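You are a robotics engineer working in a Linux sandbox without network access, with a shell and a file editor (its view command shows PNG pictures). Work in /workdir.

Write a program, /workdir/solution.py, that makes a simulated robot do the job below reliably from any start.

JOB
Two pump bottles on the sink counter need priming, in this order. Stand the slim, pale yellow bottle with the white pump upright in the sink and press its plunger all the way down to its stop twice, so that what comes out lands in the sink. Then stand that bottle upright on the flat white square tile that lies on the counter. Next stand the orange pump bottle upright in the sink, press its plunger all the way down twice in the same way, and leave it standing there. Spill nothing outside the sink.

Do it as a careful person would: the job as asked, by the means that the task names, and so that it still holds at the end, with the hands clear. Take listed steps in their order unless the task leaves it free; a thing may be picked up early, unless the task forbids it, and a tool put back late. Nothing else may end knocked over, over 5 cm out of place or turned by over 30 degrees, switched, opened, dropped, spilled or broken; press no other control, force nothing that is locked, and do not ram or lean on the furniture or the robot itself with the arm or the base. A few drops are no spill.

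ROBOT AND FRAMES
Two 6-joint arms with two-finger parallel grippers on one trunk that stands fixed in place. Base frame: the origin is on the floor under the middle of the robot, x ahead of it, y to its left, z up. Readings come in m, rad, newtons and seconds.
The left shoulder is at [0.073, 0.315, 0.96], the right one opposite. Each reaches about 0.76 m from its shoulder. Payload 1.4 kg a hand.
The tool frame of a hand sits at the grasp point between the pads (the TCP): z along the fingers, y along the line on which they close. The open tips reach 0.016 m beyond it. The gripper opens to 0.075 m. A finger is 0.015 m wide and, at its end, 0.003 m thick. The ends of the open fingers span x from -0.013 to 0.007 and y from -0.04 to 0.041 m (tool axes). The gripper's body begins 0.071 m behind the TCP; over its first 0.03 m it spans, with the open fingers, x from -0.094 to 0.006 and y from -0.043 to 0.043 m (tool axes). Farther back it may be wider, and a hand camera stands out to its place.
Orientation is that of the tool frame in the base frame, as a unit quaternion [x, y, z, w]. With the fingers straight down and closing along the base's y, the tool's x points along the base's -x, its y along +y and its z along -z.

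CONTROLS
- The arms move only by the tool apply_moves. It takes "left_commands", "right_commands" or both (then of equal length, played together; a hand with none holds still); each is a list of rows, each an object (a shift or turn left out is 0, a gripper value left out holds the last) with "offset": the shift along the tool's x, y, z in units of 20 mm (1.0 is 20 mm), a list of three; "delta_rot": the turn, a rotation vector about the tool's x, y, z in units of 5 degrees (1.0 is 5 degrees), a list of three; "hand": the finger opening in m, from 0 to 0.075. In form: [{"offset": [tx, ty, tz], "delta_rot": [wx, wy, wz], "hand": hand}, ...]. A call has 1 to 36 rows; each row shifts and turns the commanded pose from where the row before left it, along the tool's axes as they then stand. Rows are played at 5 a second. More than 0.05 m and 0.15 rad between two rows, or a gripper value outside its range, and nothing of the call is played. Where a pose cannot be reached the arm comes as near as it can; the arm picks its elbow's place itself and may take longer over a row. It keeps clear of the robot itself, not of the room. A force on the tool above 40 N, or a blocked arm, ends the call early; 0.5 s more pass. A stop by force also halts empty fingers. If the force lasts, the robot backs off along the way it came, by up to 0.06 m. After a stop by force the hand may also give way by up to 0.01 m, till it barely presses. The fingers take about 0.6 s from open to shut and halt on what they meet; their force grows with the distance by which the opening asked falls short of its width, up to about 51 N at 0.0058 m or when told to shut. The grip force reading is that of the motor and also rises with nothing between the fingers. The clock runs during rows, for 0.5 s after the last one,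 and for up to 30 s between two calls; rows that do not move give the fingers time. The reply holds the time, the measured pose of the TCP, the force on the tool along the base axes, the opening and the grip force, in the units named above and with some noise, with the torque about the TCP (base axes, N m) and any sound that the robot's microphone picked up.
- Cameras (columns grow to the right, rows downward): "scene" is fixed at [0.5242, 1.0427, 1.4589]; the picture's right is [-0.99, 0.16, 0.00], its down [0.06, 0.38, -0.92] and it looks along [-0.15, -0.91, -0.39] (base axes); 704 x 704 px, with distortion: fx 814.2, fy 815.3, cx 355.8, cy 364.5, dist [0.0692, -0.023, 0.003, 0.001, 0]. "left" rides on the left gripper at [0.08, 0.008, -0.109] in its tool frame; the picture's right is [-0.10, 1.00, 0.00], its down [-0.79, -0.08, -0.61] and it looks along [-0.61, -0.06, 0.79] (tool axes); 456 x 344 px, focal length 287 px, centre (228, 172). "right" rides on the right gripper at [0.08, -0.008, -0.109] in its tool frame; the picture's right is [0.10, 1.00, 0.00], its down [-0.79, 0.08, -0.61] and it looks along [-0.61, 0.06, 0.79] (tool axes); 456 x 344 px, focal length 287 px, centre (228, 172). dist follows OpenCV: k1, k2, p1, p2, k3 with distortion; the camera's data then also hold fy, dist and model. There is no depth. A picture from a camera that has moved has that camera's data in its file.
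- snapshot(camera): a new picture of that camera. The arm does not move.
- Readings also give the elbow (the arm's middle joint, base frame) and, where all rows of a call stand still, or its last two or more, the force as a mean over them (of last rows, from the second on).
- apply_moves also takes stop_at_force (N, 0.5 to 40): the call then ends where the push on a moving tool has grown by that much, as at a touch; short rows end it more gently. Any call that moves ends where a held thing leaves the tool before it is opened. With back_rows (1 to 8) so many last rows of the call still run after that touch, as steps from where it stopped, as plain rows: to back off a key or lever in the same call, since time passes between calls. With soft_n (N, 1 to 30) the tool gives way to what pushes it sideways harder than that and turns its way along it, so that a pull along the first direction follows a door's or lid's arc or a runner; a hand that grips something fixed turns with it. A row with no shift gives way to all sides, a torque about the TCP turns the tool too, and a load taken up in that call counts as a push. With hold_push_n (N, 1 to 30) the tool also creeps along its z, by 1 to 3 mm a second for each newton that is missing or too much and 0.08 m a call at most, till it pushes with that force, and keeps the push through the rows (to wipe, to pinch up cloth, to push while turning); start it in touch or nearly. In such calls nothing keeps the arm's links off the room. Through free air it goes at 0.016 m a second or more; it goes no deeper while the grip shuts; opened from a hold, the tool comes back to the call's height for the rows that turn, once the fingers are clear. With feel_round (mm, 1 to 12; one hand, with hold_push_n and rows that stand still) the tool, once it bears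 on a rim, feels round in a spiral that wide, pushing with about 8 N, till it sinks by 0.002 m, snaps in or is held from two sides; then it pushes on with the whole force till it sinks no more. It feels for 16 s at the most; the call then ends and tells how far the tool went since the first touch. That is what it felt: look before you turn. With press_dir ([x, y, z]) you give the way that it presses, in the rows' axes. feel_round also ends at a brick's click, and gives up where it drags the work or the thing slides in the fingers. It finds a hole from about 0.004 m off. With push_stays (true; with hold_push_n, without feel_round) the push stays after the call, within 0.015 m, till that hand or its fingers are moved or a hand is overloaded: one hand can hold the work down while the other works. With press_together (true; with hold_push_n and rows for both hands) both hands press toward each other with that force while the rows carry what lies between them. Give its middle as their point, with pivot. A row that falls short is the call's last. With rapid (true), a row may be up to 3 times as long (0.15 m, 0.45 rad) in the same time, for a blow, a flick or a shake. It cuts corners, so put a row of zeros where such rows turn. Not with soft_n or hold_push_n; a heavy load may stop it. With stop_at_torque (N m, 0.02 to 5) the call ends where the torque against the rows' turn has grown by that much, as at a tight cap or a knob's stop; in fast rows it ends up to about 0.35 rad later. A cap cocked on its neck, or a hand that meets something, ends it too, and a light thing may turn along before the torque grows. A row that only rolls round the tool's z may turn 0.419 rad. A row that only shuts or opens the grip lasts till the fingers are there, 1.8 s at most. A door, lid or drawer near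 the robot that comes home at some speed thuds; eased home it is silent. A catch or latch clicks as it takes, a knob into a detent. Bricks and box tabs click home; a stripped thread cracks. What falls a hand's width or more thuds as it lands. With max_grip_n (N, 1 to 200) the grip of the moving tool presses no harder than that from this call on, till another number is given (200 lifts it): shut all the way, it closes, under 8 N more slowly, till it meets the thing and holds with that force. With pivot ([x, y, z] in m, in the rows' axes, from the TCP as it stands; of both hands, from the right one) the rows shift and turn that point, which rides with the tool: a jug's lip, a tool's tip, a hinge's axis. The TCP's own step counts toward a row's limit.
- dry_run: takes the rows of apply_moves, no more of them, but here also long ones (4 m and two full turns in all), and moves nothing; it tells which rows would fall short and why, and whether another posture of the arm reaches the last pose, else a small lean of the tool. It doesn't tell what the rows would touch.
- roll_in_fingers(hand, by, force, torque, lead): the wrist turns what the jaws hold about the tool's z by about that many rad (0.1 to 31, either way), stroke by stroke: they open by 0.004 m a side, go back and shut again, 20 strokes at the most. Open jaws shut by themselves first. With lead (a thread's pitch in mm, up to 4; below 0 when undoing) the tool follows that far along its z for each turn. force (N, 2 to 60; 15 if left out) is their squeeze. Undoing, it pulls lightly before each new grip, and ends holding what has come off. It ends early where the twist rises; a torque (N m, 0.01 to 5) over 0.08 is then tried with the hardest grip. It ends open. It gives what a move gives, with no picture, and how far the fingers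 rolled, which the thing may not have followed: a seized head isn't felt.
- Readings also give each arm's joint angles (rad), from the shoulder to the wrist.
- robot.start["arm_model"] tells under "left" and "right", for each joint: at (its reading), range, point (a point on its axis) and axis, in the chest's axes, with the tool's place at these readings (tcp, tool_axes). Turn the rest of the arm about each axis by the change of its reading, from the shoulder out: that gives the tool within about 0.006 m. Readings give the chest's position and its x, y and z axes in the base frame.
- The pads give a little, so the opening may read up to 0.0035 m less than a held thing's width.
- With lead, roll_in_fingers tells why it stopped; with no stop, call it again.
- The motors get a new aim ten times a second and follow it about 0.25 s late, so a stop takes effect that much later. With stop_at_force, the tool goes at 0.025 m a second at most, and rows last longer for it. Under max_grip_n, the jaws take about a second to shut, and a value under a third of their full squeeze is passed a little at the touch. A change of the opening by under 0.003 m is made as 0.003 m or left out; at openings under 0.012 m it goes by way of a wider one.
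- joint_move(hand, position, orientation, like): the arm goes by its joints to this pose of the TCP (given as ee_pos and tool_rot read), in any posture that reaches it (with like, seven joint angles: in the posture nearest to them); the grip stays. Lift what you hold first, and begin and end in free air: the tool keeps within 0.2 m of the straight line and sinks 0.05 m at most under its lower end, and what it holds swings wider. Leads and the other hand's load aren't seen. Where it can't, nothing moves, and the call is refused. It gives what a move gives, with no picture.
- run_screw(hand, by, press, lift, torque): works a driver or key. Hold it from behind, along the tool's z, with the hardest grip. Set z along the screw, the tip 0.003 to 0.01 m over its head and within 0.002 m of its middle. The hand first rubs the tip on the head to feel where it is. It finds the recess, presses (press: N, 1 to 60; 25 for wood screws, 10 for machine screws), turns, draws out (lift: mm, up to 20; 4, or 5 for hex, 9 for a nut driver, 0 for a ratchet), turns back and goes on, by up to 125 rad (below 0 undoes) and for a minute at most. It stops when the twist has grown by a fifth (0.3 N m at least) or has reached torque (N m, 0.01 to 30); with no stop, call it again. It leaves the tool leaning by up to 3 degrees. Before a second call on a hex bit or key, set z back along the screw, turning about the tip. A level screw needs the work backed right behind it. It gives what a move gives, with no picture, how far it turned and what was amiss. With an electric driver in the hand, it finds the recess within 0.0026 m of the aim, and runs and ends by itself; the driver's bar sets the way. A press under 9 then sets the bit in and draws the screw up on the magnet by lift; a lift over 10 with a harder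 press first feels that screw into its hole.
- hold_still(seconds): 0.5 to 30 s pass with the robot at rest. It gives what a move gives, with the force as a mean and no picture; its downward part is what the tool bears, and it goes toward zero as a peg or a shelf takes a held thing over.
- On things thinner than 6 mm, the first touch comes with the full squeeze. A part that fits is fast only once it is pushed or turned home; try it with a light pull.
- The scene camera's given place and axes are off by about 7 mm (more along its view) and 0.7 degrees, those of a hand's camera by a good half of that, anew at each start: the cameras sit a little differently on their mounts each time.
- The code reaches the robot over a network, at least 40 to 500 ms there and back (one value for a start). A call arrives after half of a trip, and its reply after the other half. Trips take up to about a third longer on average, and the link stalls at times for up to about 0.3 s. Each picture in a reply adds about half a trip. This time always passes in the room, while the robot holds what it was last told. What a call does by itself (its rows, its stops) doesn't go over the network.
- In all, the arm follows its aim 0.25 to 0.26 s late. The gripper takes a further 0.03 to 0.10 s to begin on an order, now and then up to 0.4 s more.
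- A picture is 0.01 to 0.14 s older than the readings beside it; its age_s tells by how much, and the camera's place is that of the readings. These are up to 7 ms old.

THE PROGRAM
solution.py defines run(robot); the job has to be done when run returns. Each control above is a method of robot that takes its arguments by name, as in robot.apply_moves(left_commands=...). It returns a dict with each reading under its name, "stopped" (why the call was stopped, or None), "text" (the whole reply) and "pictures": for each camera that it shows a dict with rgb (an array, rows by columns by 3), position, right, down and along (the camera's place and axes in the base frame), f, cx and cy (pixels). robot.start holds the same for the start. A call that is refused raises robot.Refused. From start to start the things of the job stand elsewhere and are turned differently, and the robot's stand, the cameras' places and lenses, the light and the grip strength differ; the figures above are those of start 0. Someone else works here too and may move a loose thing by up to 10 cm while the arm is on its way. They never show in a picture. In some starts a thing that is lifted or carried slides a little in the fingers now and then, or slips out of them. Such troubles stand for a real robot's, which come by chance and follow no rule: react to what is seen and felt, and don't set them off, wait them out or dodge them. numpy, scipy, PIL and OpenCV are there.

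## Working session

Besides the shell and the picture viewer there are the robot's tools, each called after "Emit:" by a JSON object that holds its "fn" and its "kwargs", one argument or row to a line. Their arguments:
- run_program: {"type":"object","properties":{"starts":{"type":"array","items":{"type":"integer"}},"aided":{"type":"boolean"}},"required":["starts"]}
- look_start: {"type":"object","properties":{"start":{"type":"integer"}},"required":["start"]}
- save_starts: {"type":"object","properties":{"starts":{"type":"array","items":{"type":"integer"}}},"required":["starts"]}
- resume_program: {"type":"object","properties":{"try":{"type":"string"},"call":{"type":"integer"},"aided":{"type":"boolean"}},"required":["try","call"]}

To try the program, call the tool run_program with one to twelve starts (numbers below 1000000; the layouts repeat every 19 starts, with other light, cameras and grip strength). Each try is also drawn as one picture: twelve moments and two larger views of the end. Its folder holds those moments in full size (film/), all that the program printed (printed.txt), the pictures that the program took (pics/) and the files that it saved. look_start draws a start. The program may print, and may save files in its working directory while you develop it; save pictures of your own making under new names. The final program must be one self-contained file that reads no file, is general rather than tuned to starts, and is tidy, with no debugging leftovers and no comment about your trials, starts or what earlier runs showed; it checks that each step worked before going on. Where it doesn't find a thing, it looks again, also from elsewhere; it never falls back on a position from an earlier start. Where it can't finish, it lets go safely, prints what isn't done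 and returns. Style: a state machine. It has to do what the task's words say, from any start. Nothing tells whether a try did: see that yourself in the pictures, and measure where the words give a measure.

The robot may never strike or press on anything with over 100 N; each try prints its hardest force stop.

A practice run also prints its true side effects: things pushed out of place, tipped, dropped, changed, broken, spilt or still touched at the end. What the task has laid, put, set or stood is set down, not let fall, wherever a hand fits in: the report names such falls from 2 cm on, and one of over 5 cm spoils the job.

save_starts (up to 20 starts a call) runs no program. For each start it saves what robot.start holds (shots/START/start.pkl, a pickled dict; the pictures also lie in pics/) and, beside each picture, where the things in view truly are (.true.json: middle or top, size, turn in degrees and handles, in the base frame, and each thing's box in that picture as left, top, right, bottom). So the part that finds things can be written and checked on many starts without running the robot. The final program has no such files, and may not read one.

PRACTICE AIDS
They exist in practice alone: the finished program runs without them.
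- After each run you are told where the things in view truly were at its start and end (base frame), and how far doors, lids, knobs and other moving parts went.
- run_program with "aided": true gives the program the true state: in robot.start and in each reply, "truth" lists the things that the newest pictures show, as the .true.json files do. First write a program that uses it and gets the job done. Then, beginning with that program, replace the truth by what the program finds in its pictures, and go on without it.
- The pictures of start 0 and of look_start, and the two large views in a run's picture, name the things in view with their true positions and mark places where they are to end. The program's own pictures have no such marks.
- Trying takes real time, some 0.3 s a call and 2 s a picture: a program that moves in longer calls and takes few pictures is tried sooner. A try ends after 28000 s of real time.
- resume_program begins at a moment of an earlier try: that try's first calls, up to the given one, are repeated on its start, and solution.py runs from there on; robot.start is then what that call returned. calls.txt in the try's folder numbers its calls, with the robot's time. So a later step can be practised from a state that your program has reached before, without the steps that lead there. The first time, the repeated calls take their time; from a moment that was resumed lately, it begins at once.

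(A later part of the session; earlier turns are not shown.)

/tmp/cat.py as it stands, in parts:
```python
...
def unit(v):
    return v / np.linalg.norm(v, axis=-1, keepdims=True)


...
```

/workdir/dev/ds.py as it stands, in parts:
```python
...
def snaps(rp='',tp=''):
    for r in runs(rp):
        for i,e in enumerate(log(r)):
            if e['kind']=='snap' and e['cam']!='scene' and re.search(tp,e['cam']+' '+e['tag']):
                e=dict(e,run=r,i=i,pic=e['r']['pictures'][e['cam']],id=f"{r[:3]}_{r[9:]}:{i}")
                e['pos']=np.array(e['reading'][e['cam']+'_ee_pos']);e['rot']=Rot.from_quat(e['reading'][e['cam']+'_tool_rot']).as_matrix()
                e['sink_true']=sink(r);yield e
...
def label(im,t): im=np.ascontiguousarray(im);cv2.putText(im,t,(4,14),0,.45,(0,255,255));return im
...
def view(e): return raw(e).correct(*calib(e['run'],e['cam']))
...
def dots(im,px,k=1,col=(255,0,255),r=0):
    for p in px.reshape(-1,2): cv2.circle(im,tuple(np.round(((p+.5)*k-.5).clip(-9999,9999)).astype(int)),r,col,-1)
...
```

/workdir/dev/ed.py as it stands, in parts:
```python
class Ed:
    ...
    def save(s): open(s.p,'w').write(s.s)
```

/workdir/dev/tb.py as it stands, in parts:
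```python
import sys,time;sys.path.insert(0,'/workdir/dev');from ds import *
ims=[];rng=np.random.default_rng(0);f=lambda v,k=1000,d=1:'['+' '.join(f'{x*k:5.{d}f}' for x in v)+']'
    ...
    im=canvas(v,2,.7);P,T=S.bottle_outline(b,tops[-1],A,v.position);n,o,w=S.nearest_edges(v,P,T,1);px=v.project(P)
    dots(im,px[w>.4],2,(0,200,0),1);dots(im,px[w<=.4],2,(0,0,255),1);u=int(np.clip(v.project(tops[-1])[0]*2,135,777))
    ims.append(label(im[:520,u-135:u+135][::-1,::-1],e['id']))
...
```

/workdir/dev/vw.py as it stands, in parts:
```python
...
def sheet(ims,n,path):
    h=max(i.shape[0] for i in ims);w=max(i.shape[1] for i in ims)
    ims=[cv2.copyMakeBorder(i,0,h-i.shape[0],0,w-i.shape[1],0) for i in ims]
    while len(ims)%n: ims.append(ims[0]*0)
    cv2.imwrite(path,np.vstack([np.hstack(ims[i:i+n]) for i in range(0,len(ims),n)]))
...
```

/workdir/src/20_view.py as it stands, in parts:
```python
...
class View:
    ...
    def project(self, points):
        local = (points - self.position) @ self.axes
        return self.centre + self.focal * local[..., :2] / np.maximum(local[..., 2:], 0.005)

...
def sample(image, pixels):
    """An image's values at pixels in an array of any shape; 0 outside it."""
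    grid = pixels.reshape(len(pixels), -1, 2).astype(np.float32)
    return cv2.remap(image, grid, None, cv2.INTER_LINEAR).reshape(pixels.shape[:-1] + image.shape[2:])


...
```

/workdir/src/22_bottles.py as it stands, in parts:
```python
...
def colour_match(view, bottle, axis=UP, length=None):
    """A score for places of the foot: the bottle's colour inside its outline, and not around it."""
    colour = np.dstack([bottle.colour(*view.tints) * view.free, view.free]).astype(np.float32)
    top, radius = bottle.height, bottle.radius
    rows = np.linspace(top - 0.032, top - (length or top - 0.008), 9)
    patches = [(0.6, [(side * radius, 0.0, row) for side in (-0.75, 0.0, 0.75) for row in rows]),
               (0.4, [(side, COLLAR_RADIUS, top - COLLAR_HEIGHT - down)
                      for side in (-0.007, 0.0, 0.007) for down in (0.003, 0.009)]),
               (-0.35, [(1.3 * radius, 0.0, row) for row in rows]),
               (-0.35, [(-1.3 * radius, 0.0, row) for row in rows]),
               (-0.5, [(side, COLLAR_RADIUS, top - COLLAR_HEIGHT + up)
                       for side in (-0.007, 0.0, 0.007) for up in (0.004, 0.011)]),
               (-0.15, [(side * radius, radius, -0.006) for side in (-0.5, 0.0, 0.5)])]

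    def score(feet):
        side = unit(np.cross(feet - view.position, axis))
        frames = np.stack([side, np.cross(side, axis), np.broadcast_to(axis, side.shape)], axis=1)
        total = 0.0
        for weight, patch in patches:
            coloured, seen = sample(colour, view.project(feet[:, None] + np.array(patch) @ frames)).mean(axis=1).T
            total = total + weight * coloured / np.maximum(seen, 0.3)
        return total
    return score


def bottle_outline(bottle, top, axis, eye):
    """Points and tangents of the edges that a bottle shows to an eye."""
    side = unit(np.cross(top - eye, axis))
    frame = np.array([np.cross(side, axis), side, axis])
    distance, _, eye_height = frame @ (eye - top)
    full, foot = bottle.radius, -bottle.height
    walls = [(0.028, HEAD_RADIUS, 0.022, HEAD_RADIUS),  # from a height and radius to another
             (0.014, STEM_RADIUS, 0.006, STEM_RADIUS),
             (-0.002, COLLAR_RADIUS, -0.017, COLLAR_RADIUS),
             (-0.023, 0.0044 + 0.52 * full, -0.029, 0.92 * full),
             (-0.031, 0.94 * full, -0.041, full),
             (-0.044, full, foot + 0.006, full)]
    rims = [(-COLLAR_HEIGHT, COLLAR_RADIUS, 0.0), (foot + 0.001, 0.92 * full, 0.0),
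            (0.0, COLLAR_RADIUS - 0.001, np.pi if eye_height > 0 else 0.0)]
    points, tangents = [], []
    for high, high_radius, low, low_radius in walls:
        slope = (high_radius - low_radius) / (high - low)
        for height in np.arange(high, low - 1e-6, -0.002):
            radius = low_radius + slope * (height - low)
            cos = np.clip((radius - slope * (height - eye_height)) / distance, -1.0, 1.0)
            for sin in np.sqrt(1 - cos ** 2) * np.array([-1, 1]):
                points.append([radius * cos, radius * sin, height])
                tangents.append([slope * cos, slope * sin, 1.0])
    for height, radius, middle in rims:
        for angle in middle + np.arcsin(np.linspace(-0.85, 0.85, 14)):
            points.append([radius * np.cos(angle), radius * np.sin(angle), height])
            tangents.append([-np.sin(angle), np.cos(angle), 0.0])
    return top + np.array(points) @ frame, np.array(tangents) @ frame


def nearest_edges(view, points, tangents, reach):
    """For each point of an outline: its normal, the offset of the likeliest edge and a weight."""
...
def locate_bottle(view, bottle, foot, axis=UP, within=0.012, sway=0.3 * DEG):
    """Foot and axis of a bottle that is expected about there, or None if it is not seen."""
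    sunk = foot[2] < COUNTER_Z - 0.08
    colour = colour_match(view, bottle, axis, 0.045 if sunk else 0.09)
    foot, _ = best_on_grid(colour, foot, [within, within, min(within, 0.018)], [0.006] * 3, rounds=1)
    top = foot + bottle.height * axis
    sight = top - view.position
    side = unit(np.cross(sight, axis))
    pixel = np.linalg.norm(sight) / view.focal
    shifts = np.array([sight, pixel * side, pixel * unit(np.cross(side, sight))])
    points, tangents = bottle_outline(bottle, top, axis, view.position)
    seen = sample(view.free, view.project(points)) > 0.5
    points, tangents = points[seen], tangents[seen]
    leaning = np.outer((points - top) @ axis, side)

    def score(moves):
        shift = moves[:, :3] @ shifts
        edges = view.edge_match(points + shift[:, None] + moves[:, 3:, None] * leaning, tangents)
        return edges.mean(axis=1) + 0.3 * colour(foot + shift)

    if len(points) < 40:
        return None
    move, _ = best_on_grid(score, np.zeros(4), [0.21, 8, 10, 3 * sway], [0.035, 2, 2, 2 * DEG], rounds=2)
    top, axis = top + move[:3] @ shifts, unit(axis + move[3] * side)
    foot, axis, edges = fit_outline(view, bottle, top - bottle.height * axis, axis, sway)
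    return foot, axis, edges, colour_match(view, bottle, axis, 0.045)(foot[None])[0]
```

View /workdir/v/a.png

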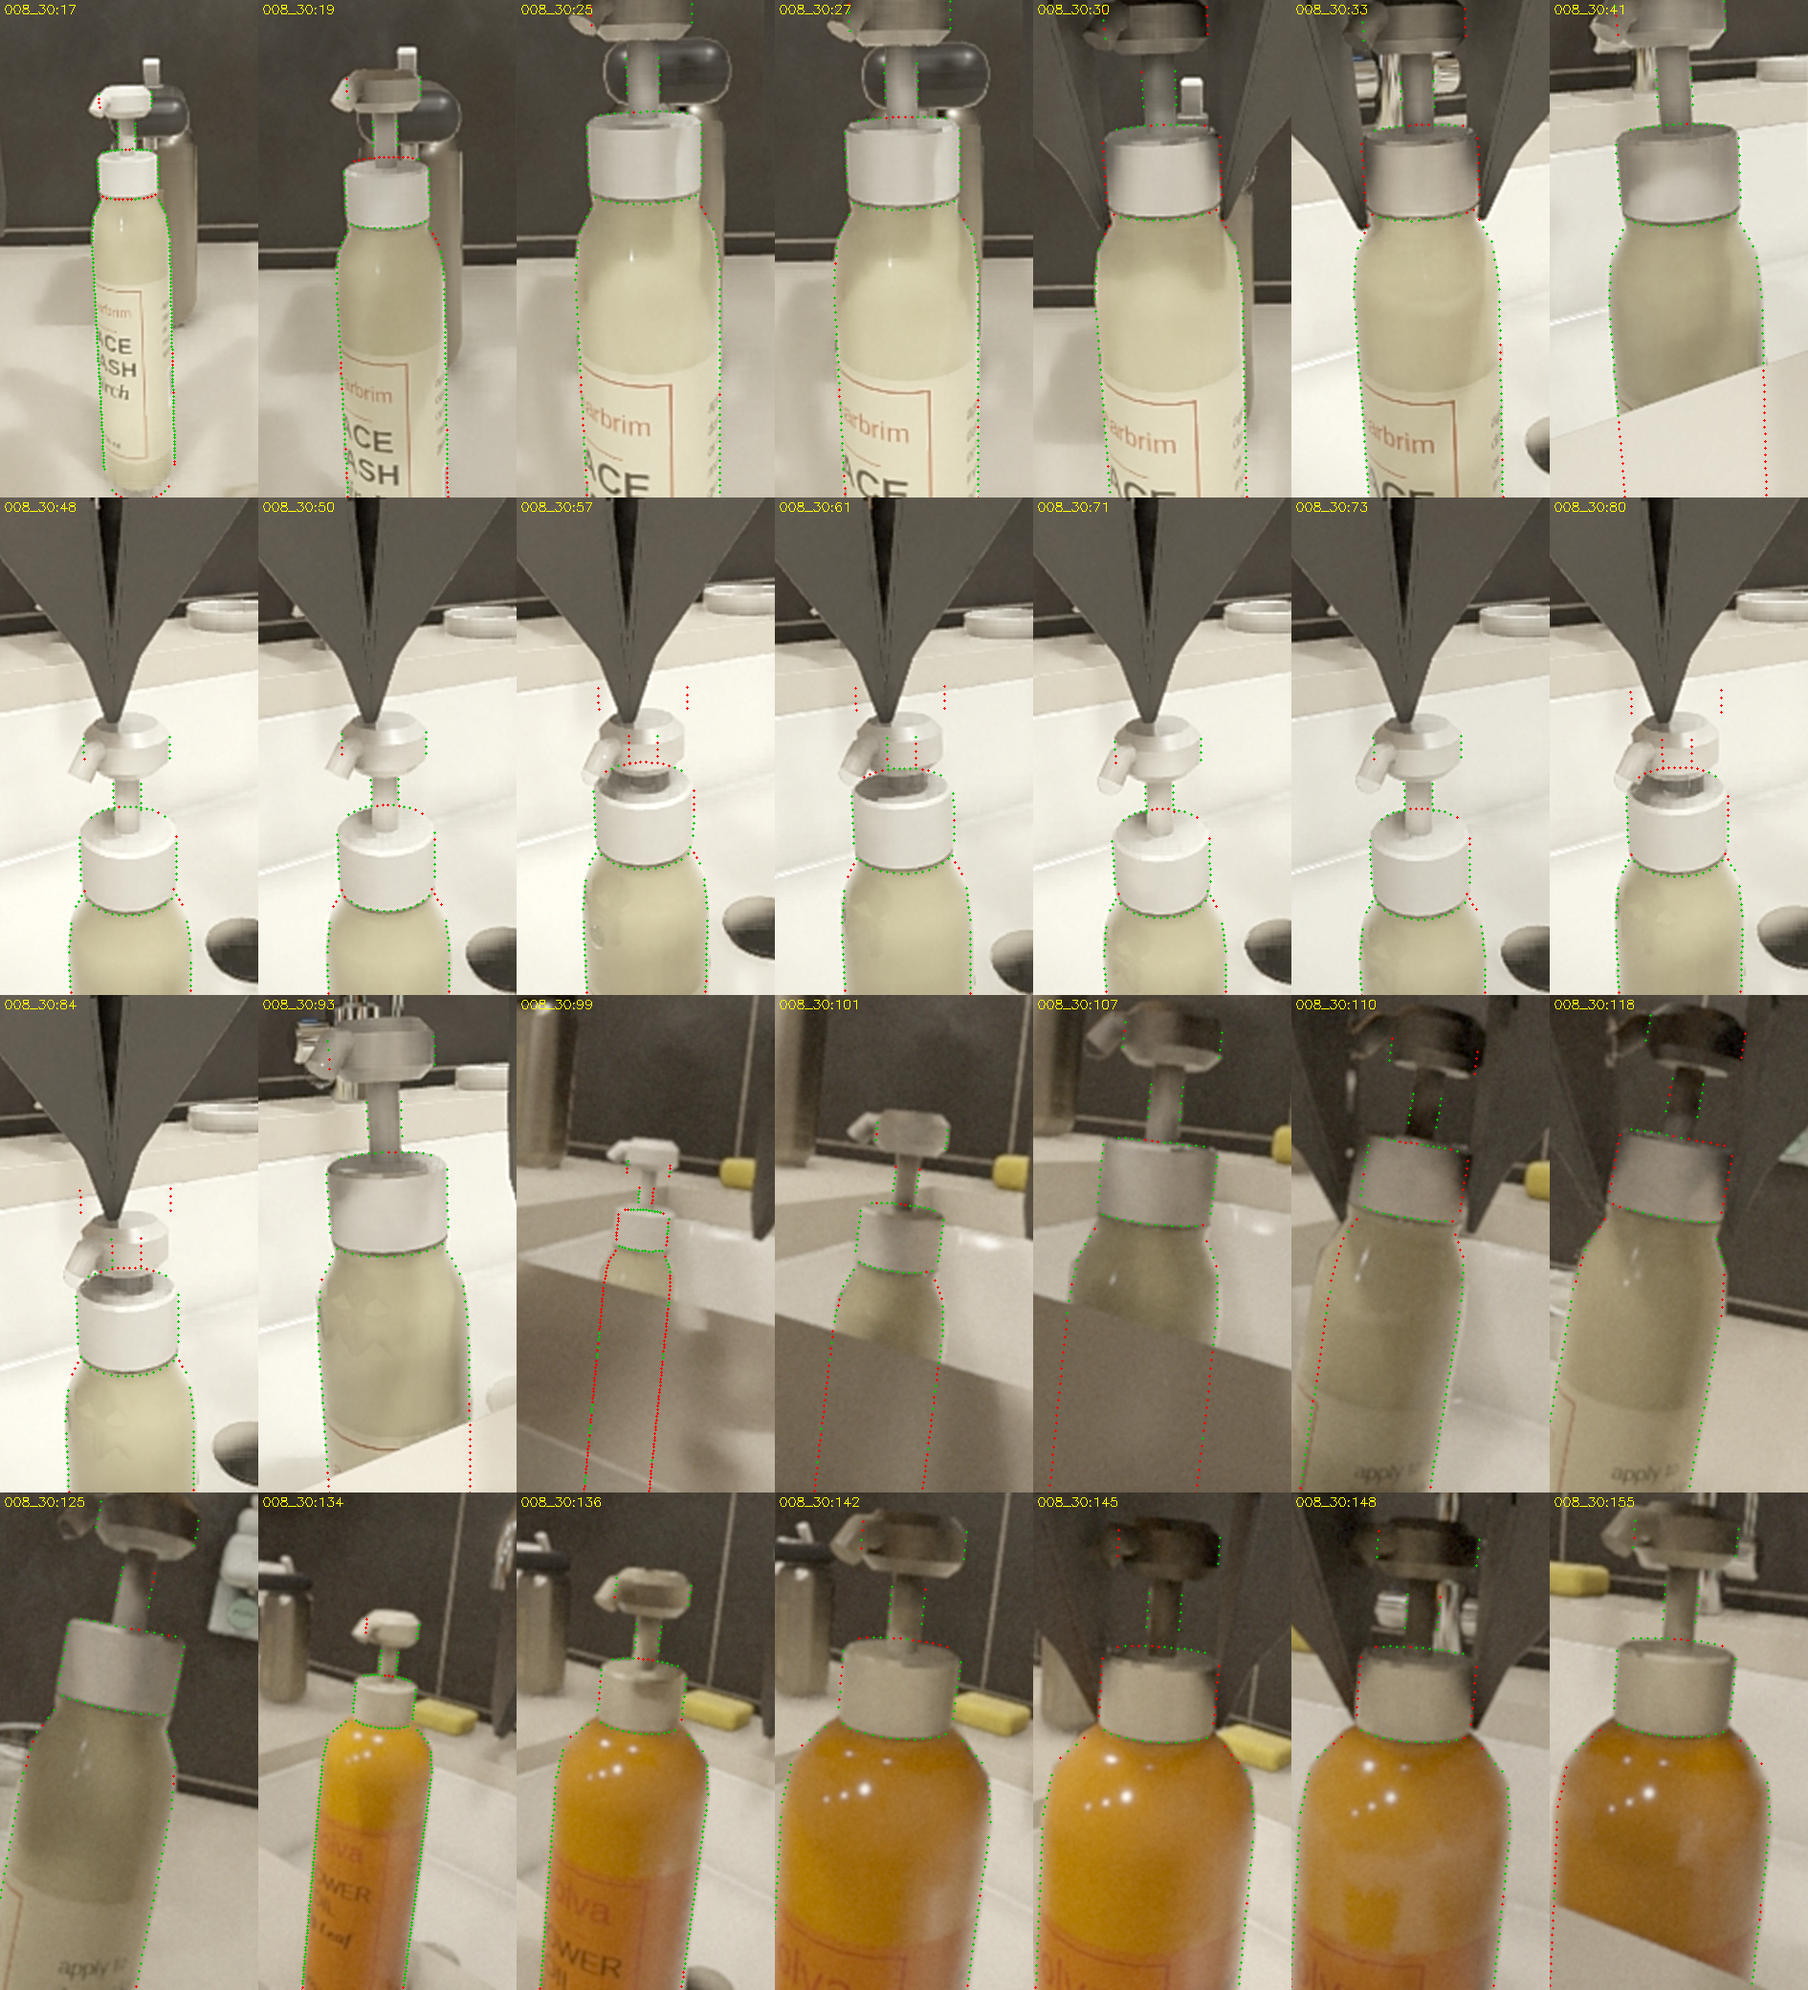

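```bash
cd /workdir && python - <<'E'
import sys;sys.path.insert(0,'/workdir/dev');from ed import Ed
e=Ed('src/22_bottles.py')
e.sub("for side in (-0.75, 0.0, 0.75)","for side in (-0.88, -0.55, 0.55, 0.88)")
e.sub("[(1.3 * radius, 0.0, row) for row in rows]","[(side * radius, 0.0, row) for side in (1.12, 1.4) for row in rows]")
e.sub("[(-1.3 * radius, 0.0, row) for row in rows]","[(side * radius, 0.0, row) for side in (-1.12, -1.4) for row in rows]")
e.sub("top - 0.008), 9)","top - 0.008), 7)")
e.sub("for down in (0.003, 0.009)","for down in (0.002, 0.006)").sub("for up in (0.004, 0.011)","for up in (0.002, 0.008)")
e.sub("0.045 if sunk else 0.09)\n    foot, _ =","0.038 if sunk else 0.09)\n    expected = foot\n    foot, _ =")
e.sub("    seen = sample(view.free, view.project(points)) > 0.5\n","    seen = (sample(view.free, view.project(points)) > 0.5) & (points[:, 2] > top[2] - 0.06 if sunk else True)\n")
e.sub("        return edges.mean(axis=1) + 0.3 * colour(foot + shift)","        surprise = ((foot + shift - expected) @ unit(sight) / within) ** 2\n        return edges.mean(axis=1) + 0.2 * colour(foot + shift) - 0.03 * surprise")
e.sub("[0.21, 8, 10, 3 * sway]","[0.21, 10, 10, 3 * sway]")
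e.save()
e=Ed('dev/tb.py')
e.sub("    dots(im,px[w>.4]","""    n,o,w=S.nearest_edges(v,P,T,1.5);h=(P-tops[-1])@A;rad=P-tops[-1]-h[:,None]*A;wall=np.abs(T@A)>.5;out=np.where(wall[:,None],S.unit(rad),A);g=((v.project(P+1e-3*out)-px)*n).sum(1)
    if np.linalg.norm(top-v.position)<.2 and e['load']>=0:
        for hh,ww,oo,gg,wl in zip(h,w,o,g,wall):
            if ww>.3: RES.setdefault((y,wl,round(hh*1000)),[]).append(oo/gg)
    dots(im,px[w>.4]""").sub("ims=[];","RES={};ims=[];")
e.s+="if len(sys.argv)>3:\n  for y in(True,False): print(y,*[f'{k[2]}{\"\" if k[1] else \"rim\"}:{np.median(v):.2f}' for k,v in sorted(RES.items()) if k[0]==y and k[2]>-70])\n"
e.save()
E
python dev/tb.py '007_start2$|008' 'sight|hold|pump' 1 | cut -c1-110
```

```text
007_2:17 l r/sight_bottle L  0 col0.98 top [  4.8  -1.0   1.4] ax [  0.1   0.0] q0.70 sd0.1 0.12s
007_2:19 l r/sight_bottle L  0 col0.89 top [  4.4  -0.9   1.8] ax [  0.1  -0.1] q0.67 sd0.1 0.10s
007_2:25 l r/sight_bottle L  0 col0.89 top [  3.5  -1.7   1.4] ax [ -0.0  -0.1] q0.70 sd0.0 0.09s
007_2:28 l ick/check_hold L  2 col0.80 top [  1.8  -0.7   1.7] ax [  1.5   0.1] q0.62 sd6.5 0.21s
007_2:31 l own/check_hold L  2 col0.93 top [  3.1  -1.3   2.8] ax [  1.8   0.7] q0.73 sd0.0 0.16s
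007_2:38 l n/sight_bottle L  0 col0.88 top [  3.7  -3.7   3.9] ax [  0.0   0.2] q0.58 sd0.1 0.07s
007_2:45 l pump           L  0 col0.84 top [  7.3  -3.2   2.8] ax [  0.1   1.2] q0.63 sd0.1 0.07s
007_2:54 l pump/press     L-22 col0.96 top [ -0.8  -4.6  -9.7] ax [  0.1   1.4] q0.58 sd0.0 0.07s
007_2:61 l pump           L  0 col0.69 top [  7.9  -3.8   2.7] ax [  0.1   0.7] q0.66 sd0.2 0.06s
007_2:69 l pump/press     L-19 col0.95 top [  1.8  -4.4  -8.8] ax [  0.1   1.4] q0.53 sd2.0 0.07s
007_2:77 l p/sight_bottle L  0 col0.92 top [  3.4  -5.1   3.4] ax [  0.0   0.3] q0.67 sd1.8 0.07s
008_19:17 l r/sight_bottle L  0 col1.00 top [  4.7  -2.8  -2.6] ax [  0.1  -0.4] q0.74 sd0.1 0.12s
008_19:19 l r/sight_bottle L  0 col0.96 top [  4.8  -2.7  -2.0] ax [  0.1  -0.3] q0.72 sd0.0 0.10s
008_19:22 l r/sight_bottle L  0 col0.98 top [  4.8  -3.2  -2.8] ax [ -0.2  -0.4] q0.70 sd0.2 0.09s
008_19:25 l ick/check_hold L  2 col0.96 top [  6.9  -1.9  -3.4] ax [  1.8  -0.6] q0.65 sd0.2 0.18s
008_19:28 l own/check_hold L  2 col0.97 top [  3.9  -0.7  -2.2] ax [  0.3   0.0] q0.73 sd0.0 0.17s
008_19:34 l n/sight_bottle L  0 col0.98 top [  8.0   1.7  -4.3] ax [  0.1   0.6] q0.66 sd3.3 0.07s
008_19:40 l pump           L  0 col0.98 top [  7.0   0.5  -4.0] ax [  0.0   0.1] q0.68 sd1.0 0.07s
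008_19:42 l pump/press     L -1 col0.99 top [  6.4   0.7  -3.8] ax [  0.1   0.1] q0.65 sd0.2 0.07s
008_19:49 l pump/press     L-19 col0.90 top [ -1.2   0.2  -8.7] ax [  0.1   0.6] q0.60 sd0.1 0.07s
008_19:53 l pump/press     L-31 col0.89 top [ -3.1  -0.7 -19.7] ax [  0.1   0.8] q0.57 sd0.0 0.07s
008_22:17 l r/sight_bottle L  0 col0.93 top [  4.7  -1.7  12.4] ax [  0.0   0.1] q0.73 sd1.9 0.13s
008_22:19 l r/sight_bottle L  0 col0.89 top [  2.1  -3.2  12.4] ax [  0.2   0.2] q0.69 sd0.1 0.11s
008_22:22 l r/sight_bottle L  0 col0.95 top [  3.1  -3.9  11.6] ax [  0.2   0.1] q0.71 sd0.1 0.09s
008_22:25 l ick/check_hold L  2 col0.94 top [  3.3  -4.3  11.7] ax [  0.7   0.1] q0.70 sd0.0 0.24s
008_22:28 l own/check_hold L  2 col0.96 top [  5.1 -10.6  14.3] ax [  1.8   0.2] q0.73 sd0.0 0.17s
008_22:35 l n/sight_bottle L  0 col0.95 top [  5.0 -11.5  12.2] ax [  0.1   0.6] q0.67 sd0.0 0.07s
008_22:44 l pump           L  0 col0.92 top [  8.8  -9.4   9.7] ax [  0.0   0.1] q0.64 sd0.3 0.07s
008_22:46 l pump/press     L -1 col0.93 top [  8.2  -9.7   9.8] ax [  0.1   0.5] q0.60 sd0.0 0.07s
008_22:53 l pump/press     L-19 col0.91 top [  0.7 -10.4   2.4] ax [  0.1   1.1] q0.56 sd0.4 0.07s
008_24:17 l r/sight_bottle L  0 col0.98 top [  0.6   2.8  -3.6] ax [  0.1  -0.1] q0.73 sd0.1 0.12s
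008_24:19 l r/sight_bottle L  0 col0.93 top [  7.4   1.2  -5.1] ax [  0.1  -0.6] q0.67 sd0.1 0.08s
008_24:22 l r/sight_bottle L  0 col0.82 top [  7.3   2.1  -4.8] ax [  0.2  -0.3] q0.67 sd2.9 0.08s
008_24:25 l ick/check_hold L  2 col0.94 top [  3.5   1.3  -5.2] ax [  3.2  -0.4] q0.75 sd0.0 0.19s
008_24:28 l own/check_hold L  2 col1.00 top [  4.5   4.2  -5.1] ax [  1.7   0.0] q0.72 sd0.1 0.17s
008_24:35 l n/sight_bottle L  0 col0.63 top [  6.0   7.0  -5.6] ax [  0.1  -0.6] q0.47 sd0.3 0.07s
008_24:40 l pump           L  0 col0.91 top [  7.3   4.0  -7.0] ax [  0.0   0.6] q0.66 sd0.0 0.06s
008_24:42 l pump/press     L -1 col0.97 top [  6.7   4.6  -6.3] ax [  0.0  -0.0] q0.66 sd0.0 0.07s
008_24:49 l pump/press     L-19 col0.98 top [ -0.9   5.0 -11.6] ax [  0.1  -0.0] q0.55 sd0.0 0.07s
008_30:17 l r/sight_bottle L  0 col0.93 top [ -4.8  -0.8   6.1] ax [  0.2   0.1] q0.70 sd0.3 0.13s
008_30:19 l r/sight_bottle L  0 col0.94 top [  2.1  -3.3   5.2] ax [  0.2   0.1] q0.64 sd0.9 0.10s
008_30:25 l r/sight_bottle L  0 col0.89 top [  1.3  -4.3   5.6] ax [  0.2   0.2] q0.69 sd0.0 0.09s
008_30:27 l r/sight_bottle L  0 col0.90 top [  1.2  -4.3   5.0] ax [  0.2   0.1] q0.71 sd0.0 0.09s
008_30:30 l ick/check_hold L  2 col0.87 top [  0.1  -3.5   6.1] ax [  1.3   0.3] q0.73 sd0.1 0.23s
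008_30:33 l own/check_hold L  2 col1.00 top [  3.9  -4.3   6.6] ax [  0.4   0.2] q0.73 sd0.0 0.17s
008_30:41 l n/sight_bottle L  0 col0.99 top [  4.3  -5.5   5.3] ax [  0.3   0.4] q0.60 sd1.6 0.07s
008_30:48 l pump           L  0 col0.97 top [  6.7  -4.6   5.0] ax [  0.1  -0.0] q0.64 sd0.1 0.07s
008_30:50 l pump/press     L -1 col0.98 top [  6.4  -5.6   4.3] ax [  0.1   0.1] q0.65 sd0.0 0.07s
008_30:57 l pump/press     L-19 col0.95 top [ -0.1  -6.4   0.2] ax [  0.0   0.1] q0.56 sd1.4 0.07s
008_30:61 l pump/press     L-31 col0.89 top [ -4.7  -8.0 -11.5] ax [  0.1   0.6] q0.61 sd0.2 0.07s
008_30:71 l pump           L  0 col0.85 top [  5.5  -3.2   4.3] ax [  0.0   0.7] q0.68 sd1.4 0.07s
008_30:73 l pump/press     L -1 col0.97 top [  6.3  -6.1   3.7] ax [  0.1   0.0] q0.66 sd0.1 0.07s
008_30:80 l pump/press     L-19 col0.85 top [ -2.1  -7.1  -2.8] ax [  0.1   0.1] q0.57 sd0.0 0.07s
008_30:84 l pump/press     L-31 col0.85 top [ -4.2  -7.0 -13.3] ax [  0.1   0.1] q0.54 sd0.1 0.07s
008_30:93 l p/sight_bottle L  0 col0.99 top [  4.2  -6.8   5.8] ax [  0.0   0.1] q0.69 sd0.0 0.07s
008_30:99 r r/sight_bottle L  0 col0.79 top [ 10.5  -2.3   0.3] ax [  0.0  -0.1] q0.41 sd0.4 0.07s
008_30:101 r r/sight_bottle L  0 col0.89 top [  8.0  -2.1  -0.0] ax [  0.0  -1.2] q0.51 sd2.2 0.07s
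008_30:107 r r/sight_bottle L  0 col0.87 top [  5.5  -2.0   1.2] ax [  0.1  -0.5] q0.53 sd0.3 0.07s
008_30:110 r ick/check_hold L  2 col0.86 top [  6.8  -1.4   0.4] ax [  1.2   0.1] q0.61 sd1.9 0.16s
008_30:118 r own/check_hold L  2 col0.94 top [  7.8   0.3  -2.5] ax [  1.3   0.6] q0.63 sd2.3 0.19s
008_30:125 r n/sight_bottle L  0 col0.90 top [  6.1   0.3  -2.6] ax [  0.0   0.5] q0.64 sd0.2 0.08s
008_30:134 r r/sight_bottle L  0 col0.91 top [  1.2  -3.3  -1.7] ax [  0.0  -0.2] q0.82 sd0.1 0.12s
008_30:136 r r/sight_bottle L  0 col0.94 top [  0.8  -3.2  -1.4] ax [  0.2  -0.3] q0.78 sd0.1 0.10s
008_30:142 r r/sight_bottle L  0 col0.98 top [  1.2  -2.5  -1.7] ax [  0.2  -0.3] q0.65 sd0.6 0.09s
008_30:145 r ick/check_hold L  3 col0.99 top [  1.5  -1.8  -1.3] ax [  1.8  -0.2] q0.74 sd0.0 0.21s
008_30:148 r own/check_hold L  3 col0.96 top [  2.7  -0.8  -1.4] ax [  1.5  -0.1] q0.70 sd0.0 0.17s
008_30:155 r n/sight_bottle L  0 col0.92 top [  2.7   0.9  -1.9] ax [  0.2   0.2] q0.59 sd0.1 0.07s
008_30:163 r pump           L  0 col0.87 top [  6.7   0.8  -3.9] ax [ -0.0  -0.5] q0.70 sd0.4 0.07s
008_30:165 r pump/press     L -1 col0.88 top [  6.3   0.4  -3.5] ax [ -0.0   0.0] q0.69 sd0.1 0.07s
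008_30:172 r pump/press     L-19 col0.89 top [  0.7   0.6  -8.6] ax [  0.1   0.1] q0.59 sd1.7 0.07s
008_30:176 r pump/press     L-31 col0.92 top [ -2.2   0.6 -19.4] ax [  0.0   1.3] q0.55 sd0.3 0.07s
008_30:185 r pump           L  0 col0.84 top [  6.1   0.6  -4.5] ax [ -0.0  -0.6] q0.68 sd0.8 0.07s
008_30:187 r pump/press     L -1 col0.87 top [  5.9  -1.5  -3.9] ax [  0.0  -0.6] q0.69 sd0.3 0.07s
008_30:194 r pump/press     L-19 col0.91 top [  1.8  -0.4 -12.0] ax [  0.0   0.8] q0.55 sd0.3 0.07s
008_30:198 r pump/press     L-31 col0.92 top [ -2.3   0.4 -20.0] ax [  0.1   0.6] q0.54 sd0.2 0.07s
True -18rim:0.00 0rim:-0.13 -68:0.12 -66:0.12 -64:0.14 -62:0.16 -60:0.11 -58:0.00 -56:0.00 -54:-0.11 -52:-0.12
False -18rim:0.11 0rim:-0.17 -68:0.12 -66:0.24 -64:0.34 -62:0.11 -60:-0.19 -58:-0.06 -56:-0.11 -54:-0.14 -52:0
```

```bash
cd /workdir && python - <<'E'
import sys;sys.path.insert(0,'/workdir/dev');from ed import Ed
e=Ed('src/22_bottles.py')
e.sub("(-0.044, full, foot + 0.006, full)]","(-0.043, full, -0.057, full),\n             (-0.06, full + 0.0002, foot + 0.006, full + 0.0002)]").save()
E
python dev/tb.py '007_start2$|008' 'sight|hold|pump$' 1 | grep -E 'hold|^True|^False' | cut -c1-700
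cat > /tmp/c.py <<'E'
import sys;sys.path.insert(0,'/workdir/dev');from ds import *
ims=[];K=1000
for e in list(snaps('008_start(19|24|30)','survey'))[0::3]+list(snaps('start30','withdraw'))[:1]+list(snaps('start19','pump$'))[:1]:
    v=view(e);sk=e['sink_true']
    a,b=np.meshgrid(np.arange(300,-300,-1)/K,np.arange(330,-330,-1)/K)
    im=S.sample(v.rgb,v.project(np.dstack([b+sk[0],a+sk[1],a*0+.88]))).astype(np.uint8)[:,:,::-1].copy()
    for m in range(-300,301,50):
        for n in range(-300,301,50): cv2.circle(im,(m+300,n+330),1,(0,0,255) if m*n==0 else (255,0,0),-1)
    ims.append(label(im,e['id']+e['cam']))
sheet(ims,3,'v/a.png')
E
python /tmp/c.py
```

```text
007_2:28 l ick/check_hold L  2 col0.80 top [  2.0  -0.7   1.7] ax [  1.0   0.1] q0.60 sd5.2 0.21s
007_2:31 l own/check_hold L  2 col0.94 top [  3.7  -1.3   2.8] ax [  1.4   0.7] q0.74 sd0.0 0.17s
008_19:25 l ick/check_hold L  2 col0.96 top [  6.9  -1.9  -3.5] ax [  1.7  -0.6] q0.65 sd0.3 0.19s
008_19:28 l own/check_hold L  2 col0.97 top [  3.9  -0.7  -2.2] ax [  0.3   0.0] q0.73 sd0.0 0.19s
008_22:25 l ick/check_hold L  2 col0.94 top [  3.7  -4.3  11.6] ax [  0.3   0.1] q0.71 sd0.1 0.22s
008_22:28 l own/check_hold L  2 col0.96 top [  5.4 -10.6  14.2] ax [  1.4   0.3] q0.75 sd0.0 0.17s
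008_24:25 l ick/check_hold L  2 col0.94 top [  4.1   1.3  -5.3] ax [  3.2  -0.3] q0.78 sd0.0 0.20s
008_24:28 l own/check_hold L  2 col1.00 top [  4.8   4.2  -5.1] ax [  1.4   0.0] q0.72 sd0.0 0.17s
008_30:30 l ick/check_hold L  2 col0.88 top [  0.4  -3.5   6.0] ax [  0.9   0.3] q0.73 sd0.0 0.23s
008_30:33 l own/check_hold L  2 col1.00 top [  4.3  -4.3   6.5] ax [  0.1   0.3] q0.74 sd0.0 0.16s
008_30:110 r ick/check_hold L  2 col0.87 top [  5.0  -1.5   0.7] ax [  1.5  -0.3] q0.59 sd1.2 0.17s
008_30:118 r own/check_hold L  2 col0.93 top [  8.0   0.3  -2.4] ax [  0.7   0.7] q0.66 sd0.0 0.20s
008_30:145 r ick/check_hold L  3 col0.99 top [  1.7  -1.8  -1.3] ax [  1.4  -0.2] q0.74 sd0.0 0.23s
008_30:148 r own/check_hold L  3 col0.96 top [  2.8  -0.8  -1.4] ax [  1.2  -0.1] q0.72 sd0.0 0.17s
True -18rim:0.00 0rim:-0.13 -68:0.00 -66:0.00 -64:0.00 -62:0.11 -60:0.00 -57:0.00 -55:0.00 -53:0.00 -51:0.00 -49:0.00 -47:0.00 -45:0.00 -43:0.00 -41:0.11 -39:0.24 -37:0.24 -35:0.29 -33:0.25 -31:0.23 -29:-0.15 -27:-0.27 -25:-0.16 -23:-0.13 -16:0.00 -14:0.00 -12:0.00 -10:0.00 -8:0.00 -6:0.00 -4:0.00 -2:0.00 6:-0.12 8:-0.13 10:-0.12 12:-0.11 14:-0.11 22:0.05 24:0.06 26:0.10 28:0.00
False -18rim:0.00 0rim:-0.18 -68:0.00 -66:0.12 -64:0.23 -62:-0.06 -60:-0.33 -57:0.00 -55:-0.11 -53:0.00 -51:0.00 -49:0.00 -47:0.06 -45:0.05 -43:0.05 -41:-0.06 -39:0.12 -37:0.23 -35:0.23 -33:0.23 -31:0.00 -29:-0.68 -27:0.00 -25:0.68 -23:1.00 -16:-0.23 -14:-0.19 -12:-0.13 -10:-0.33 -8:-0.11 -6:-0.06 -4:0.00 -2:-0.06 6:0.06 8:-0.06 10:-0.06 12:-0.05 14:-0.13 22:0.00 24:0.00 26:0.06 28:0.00
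```

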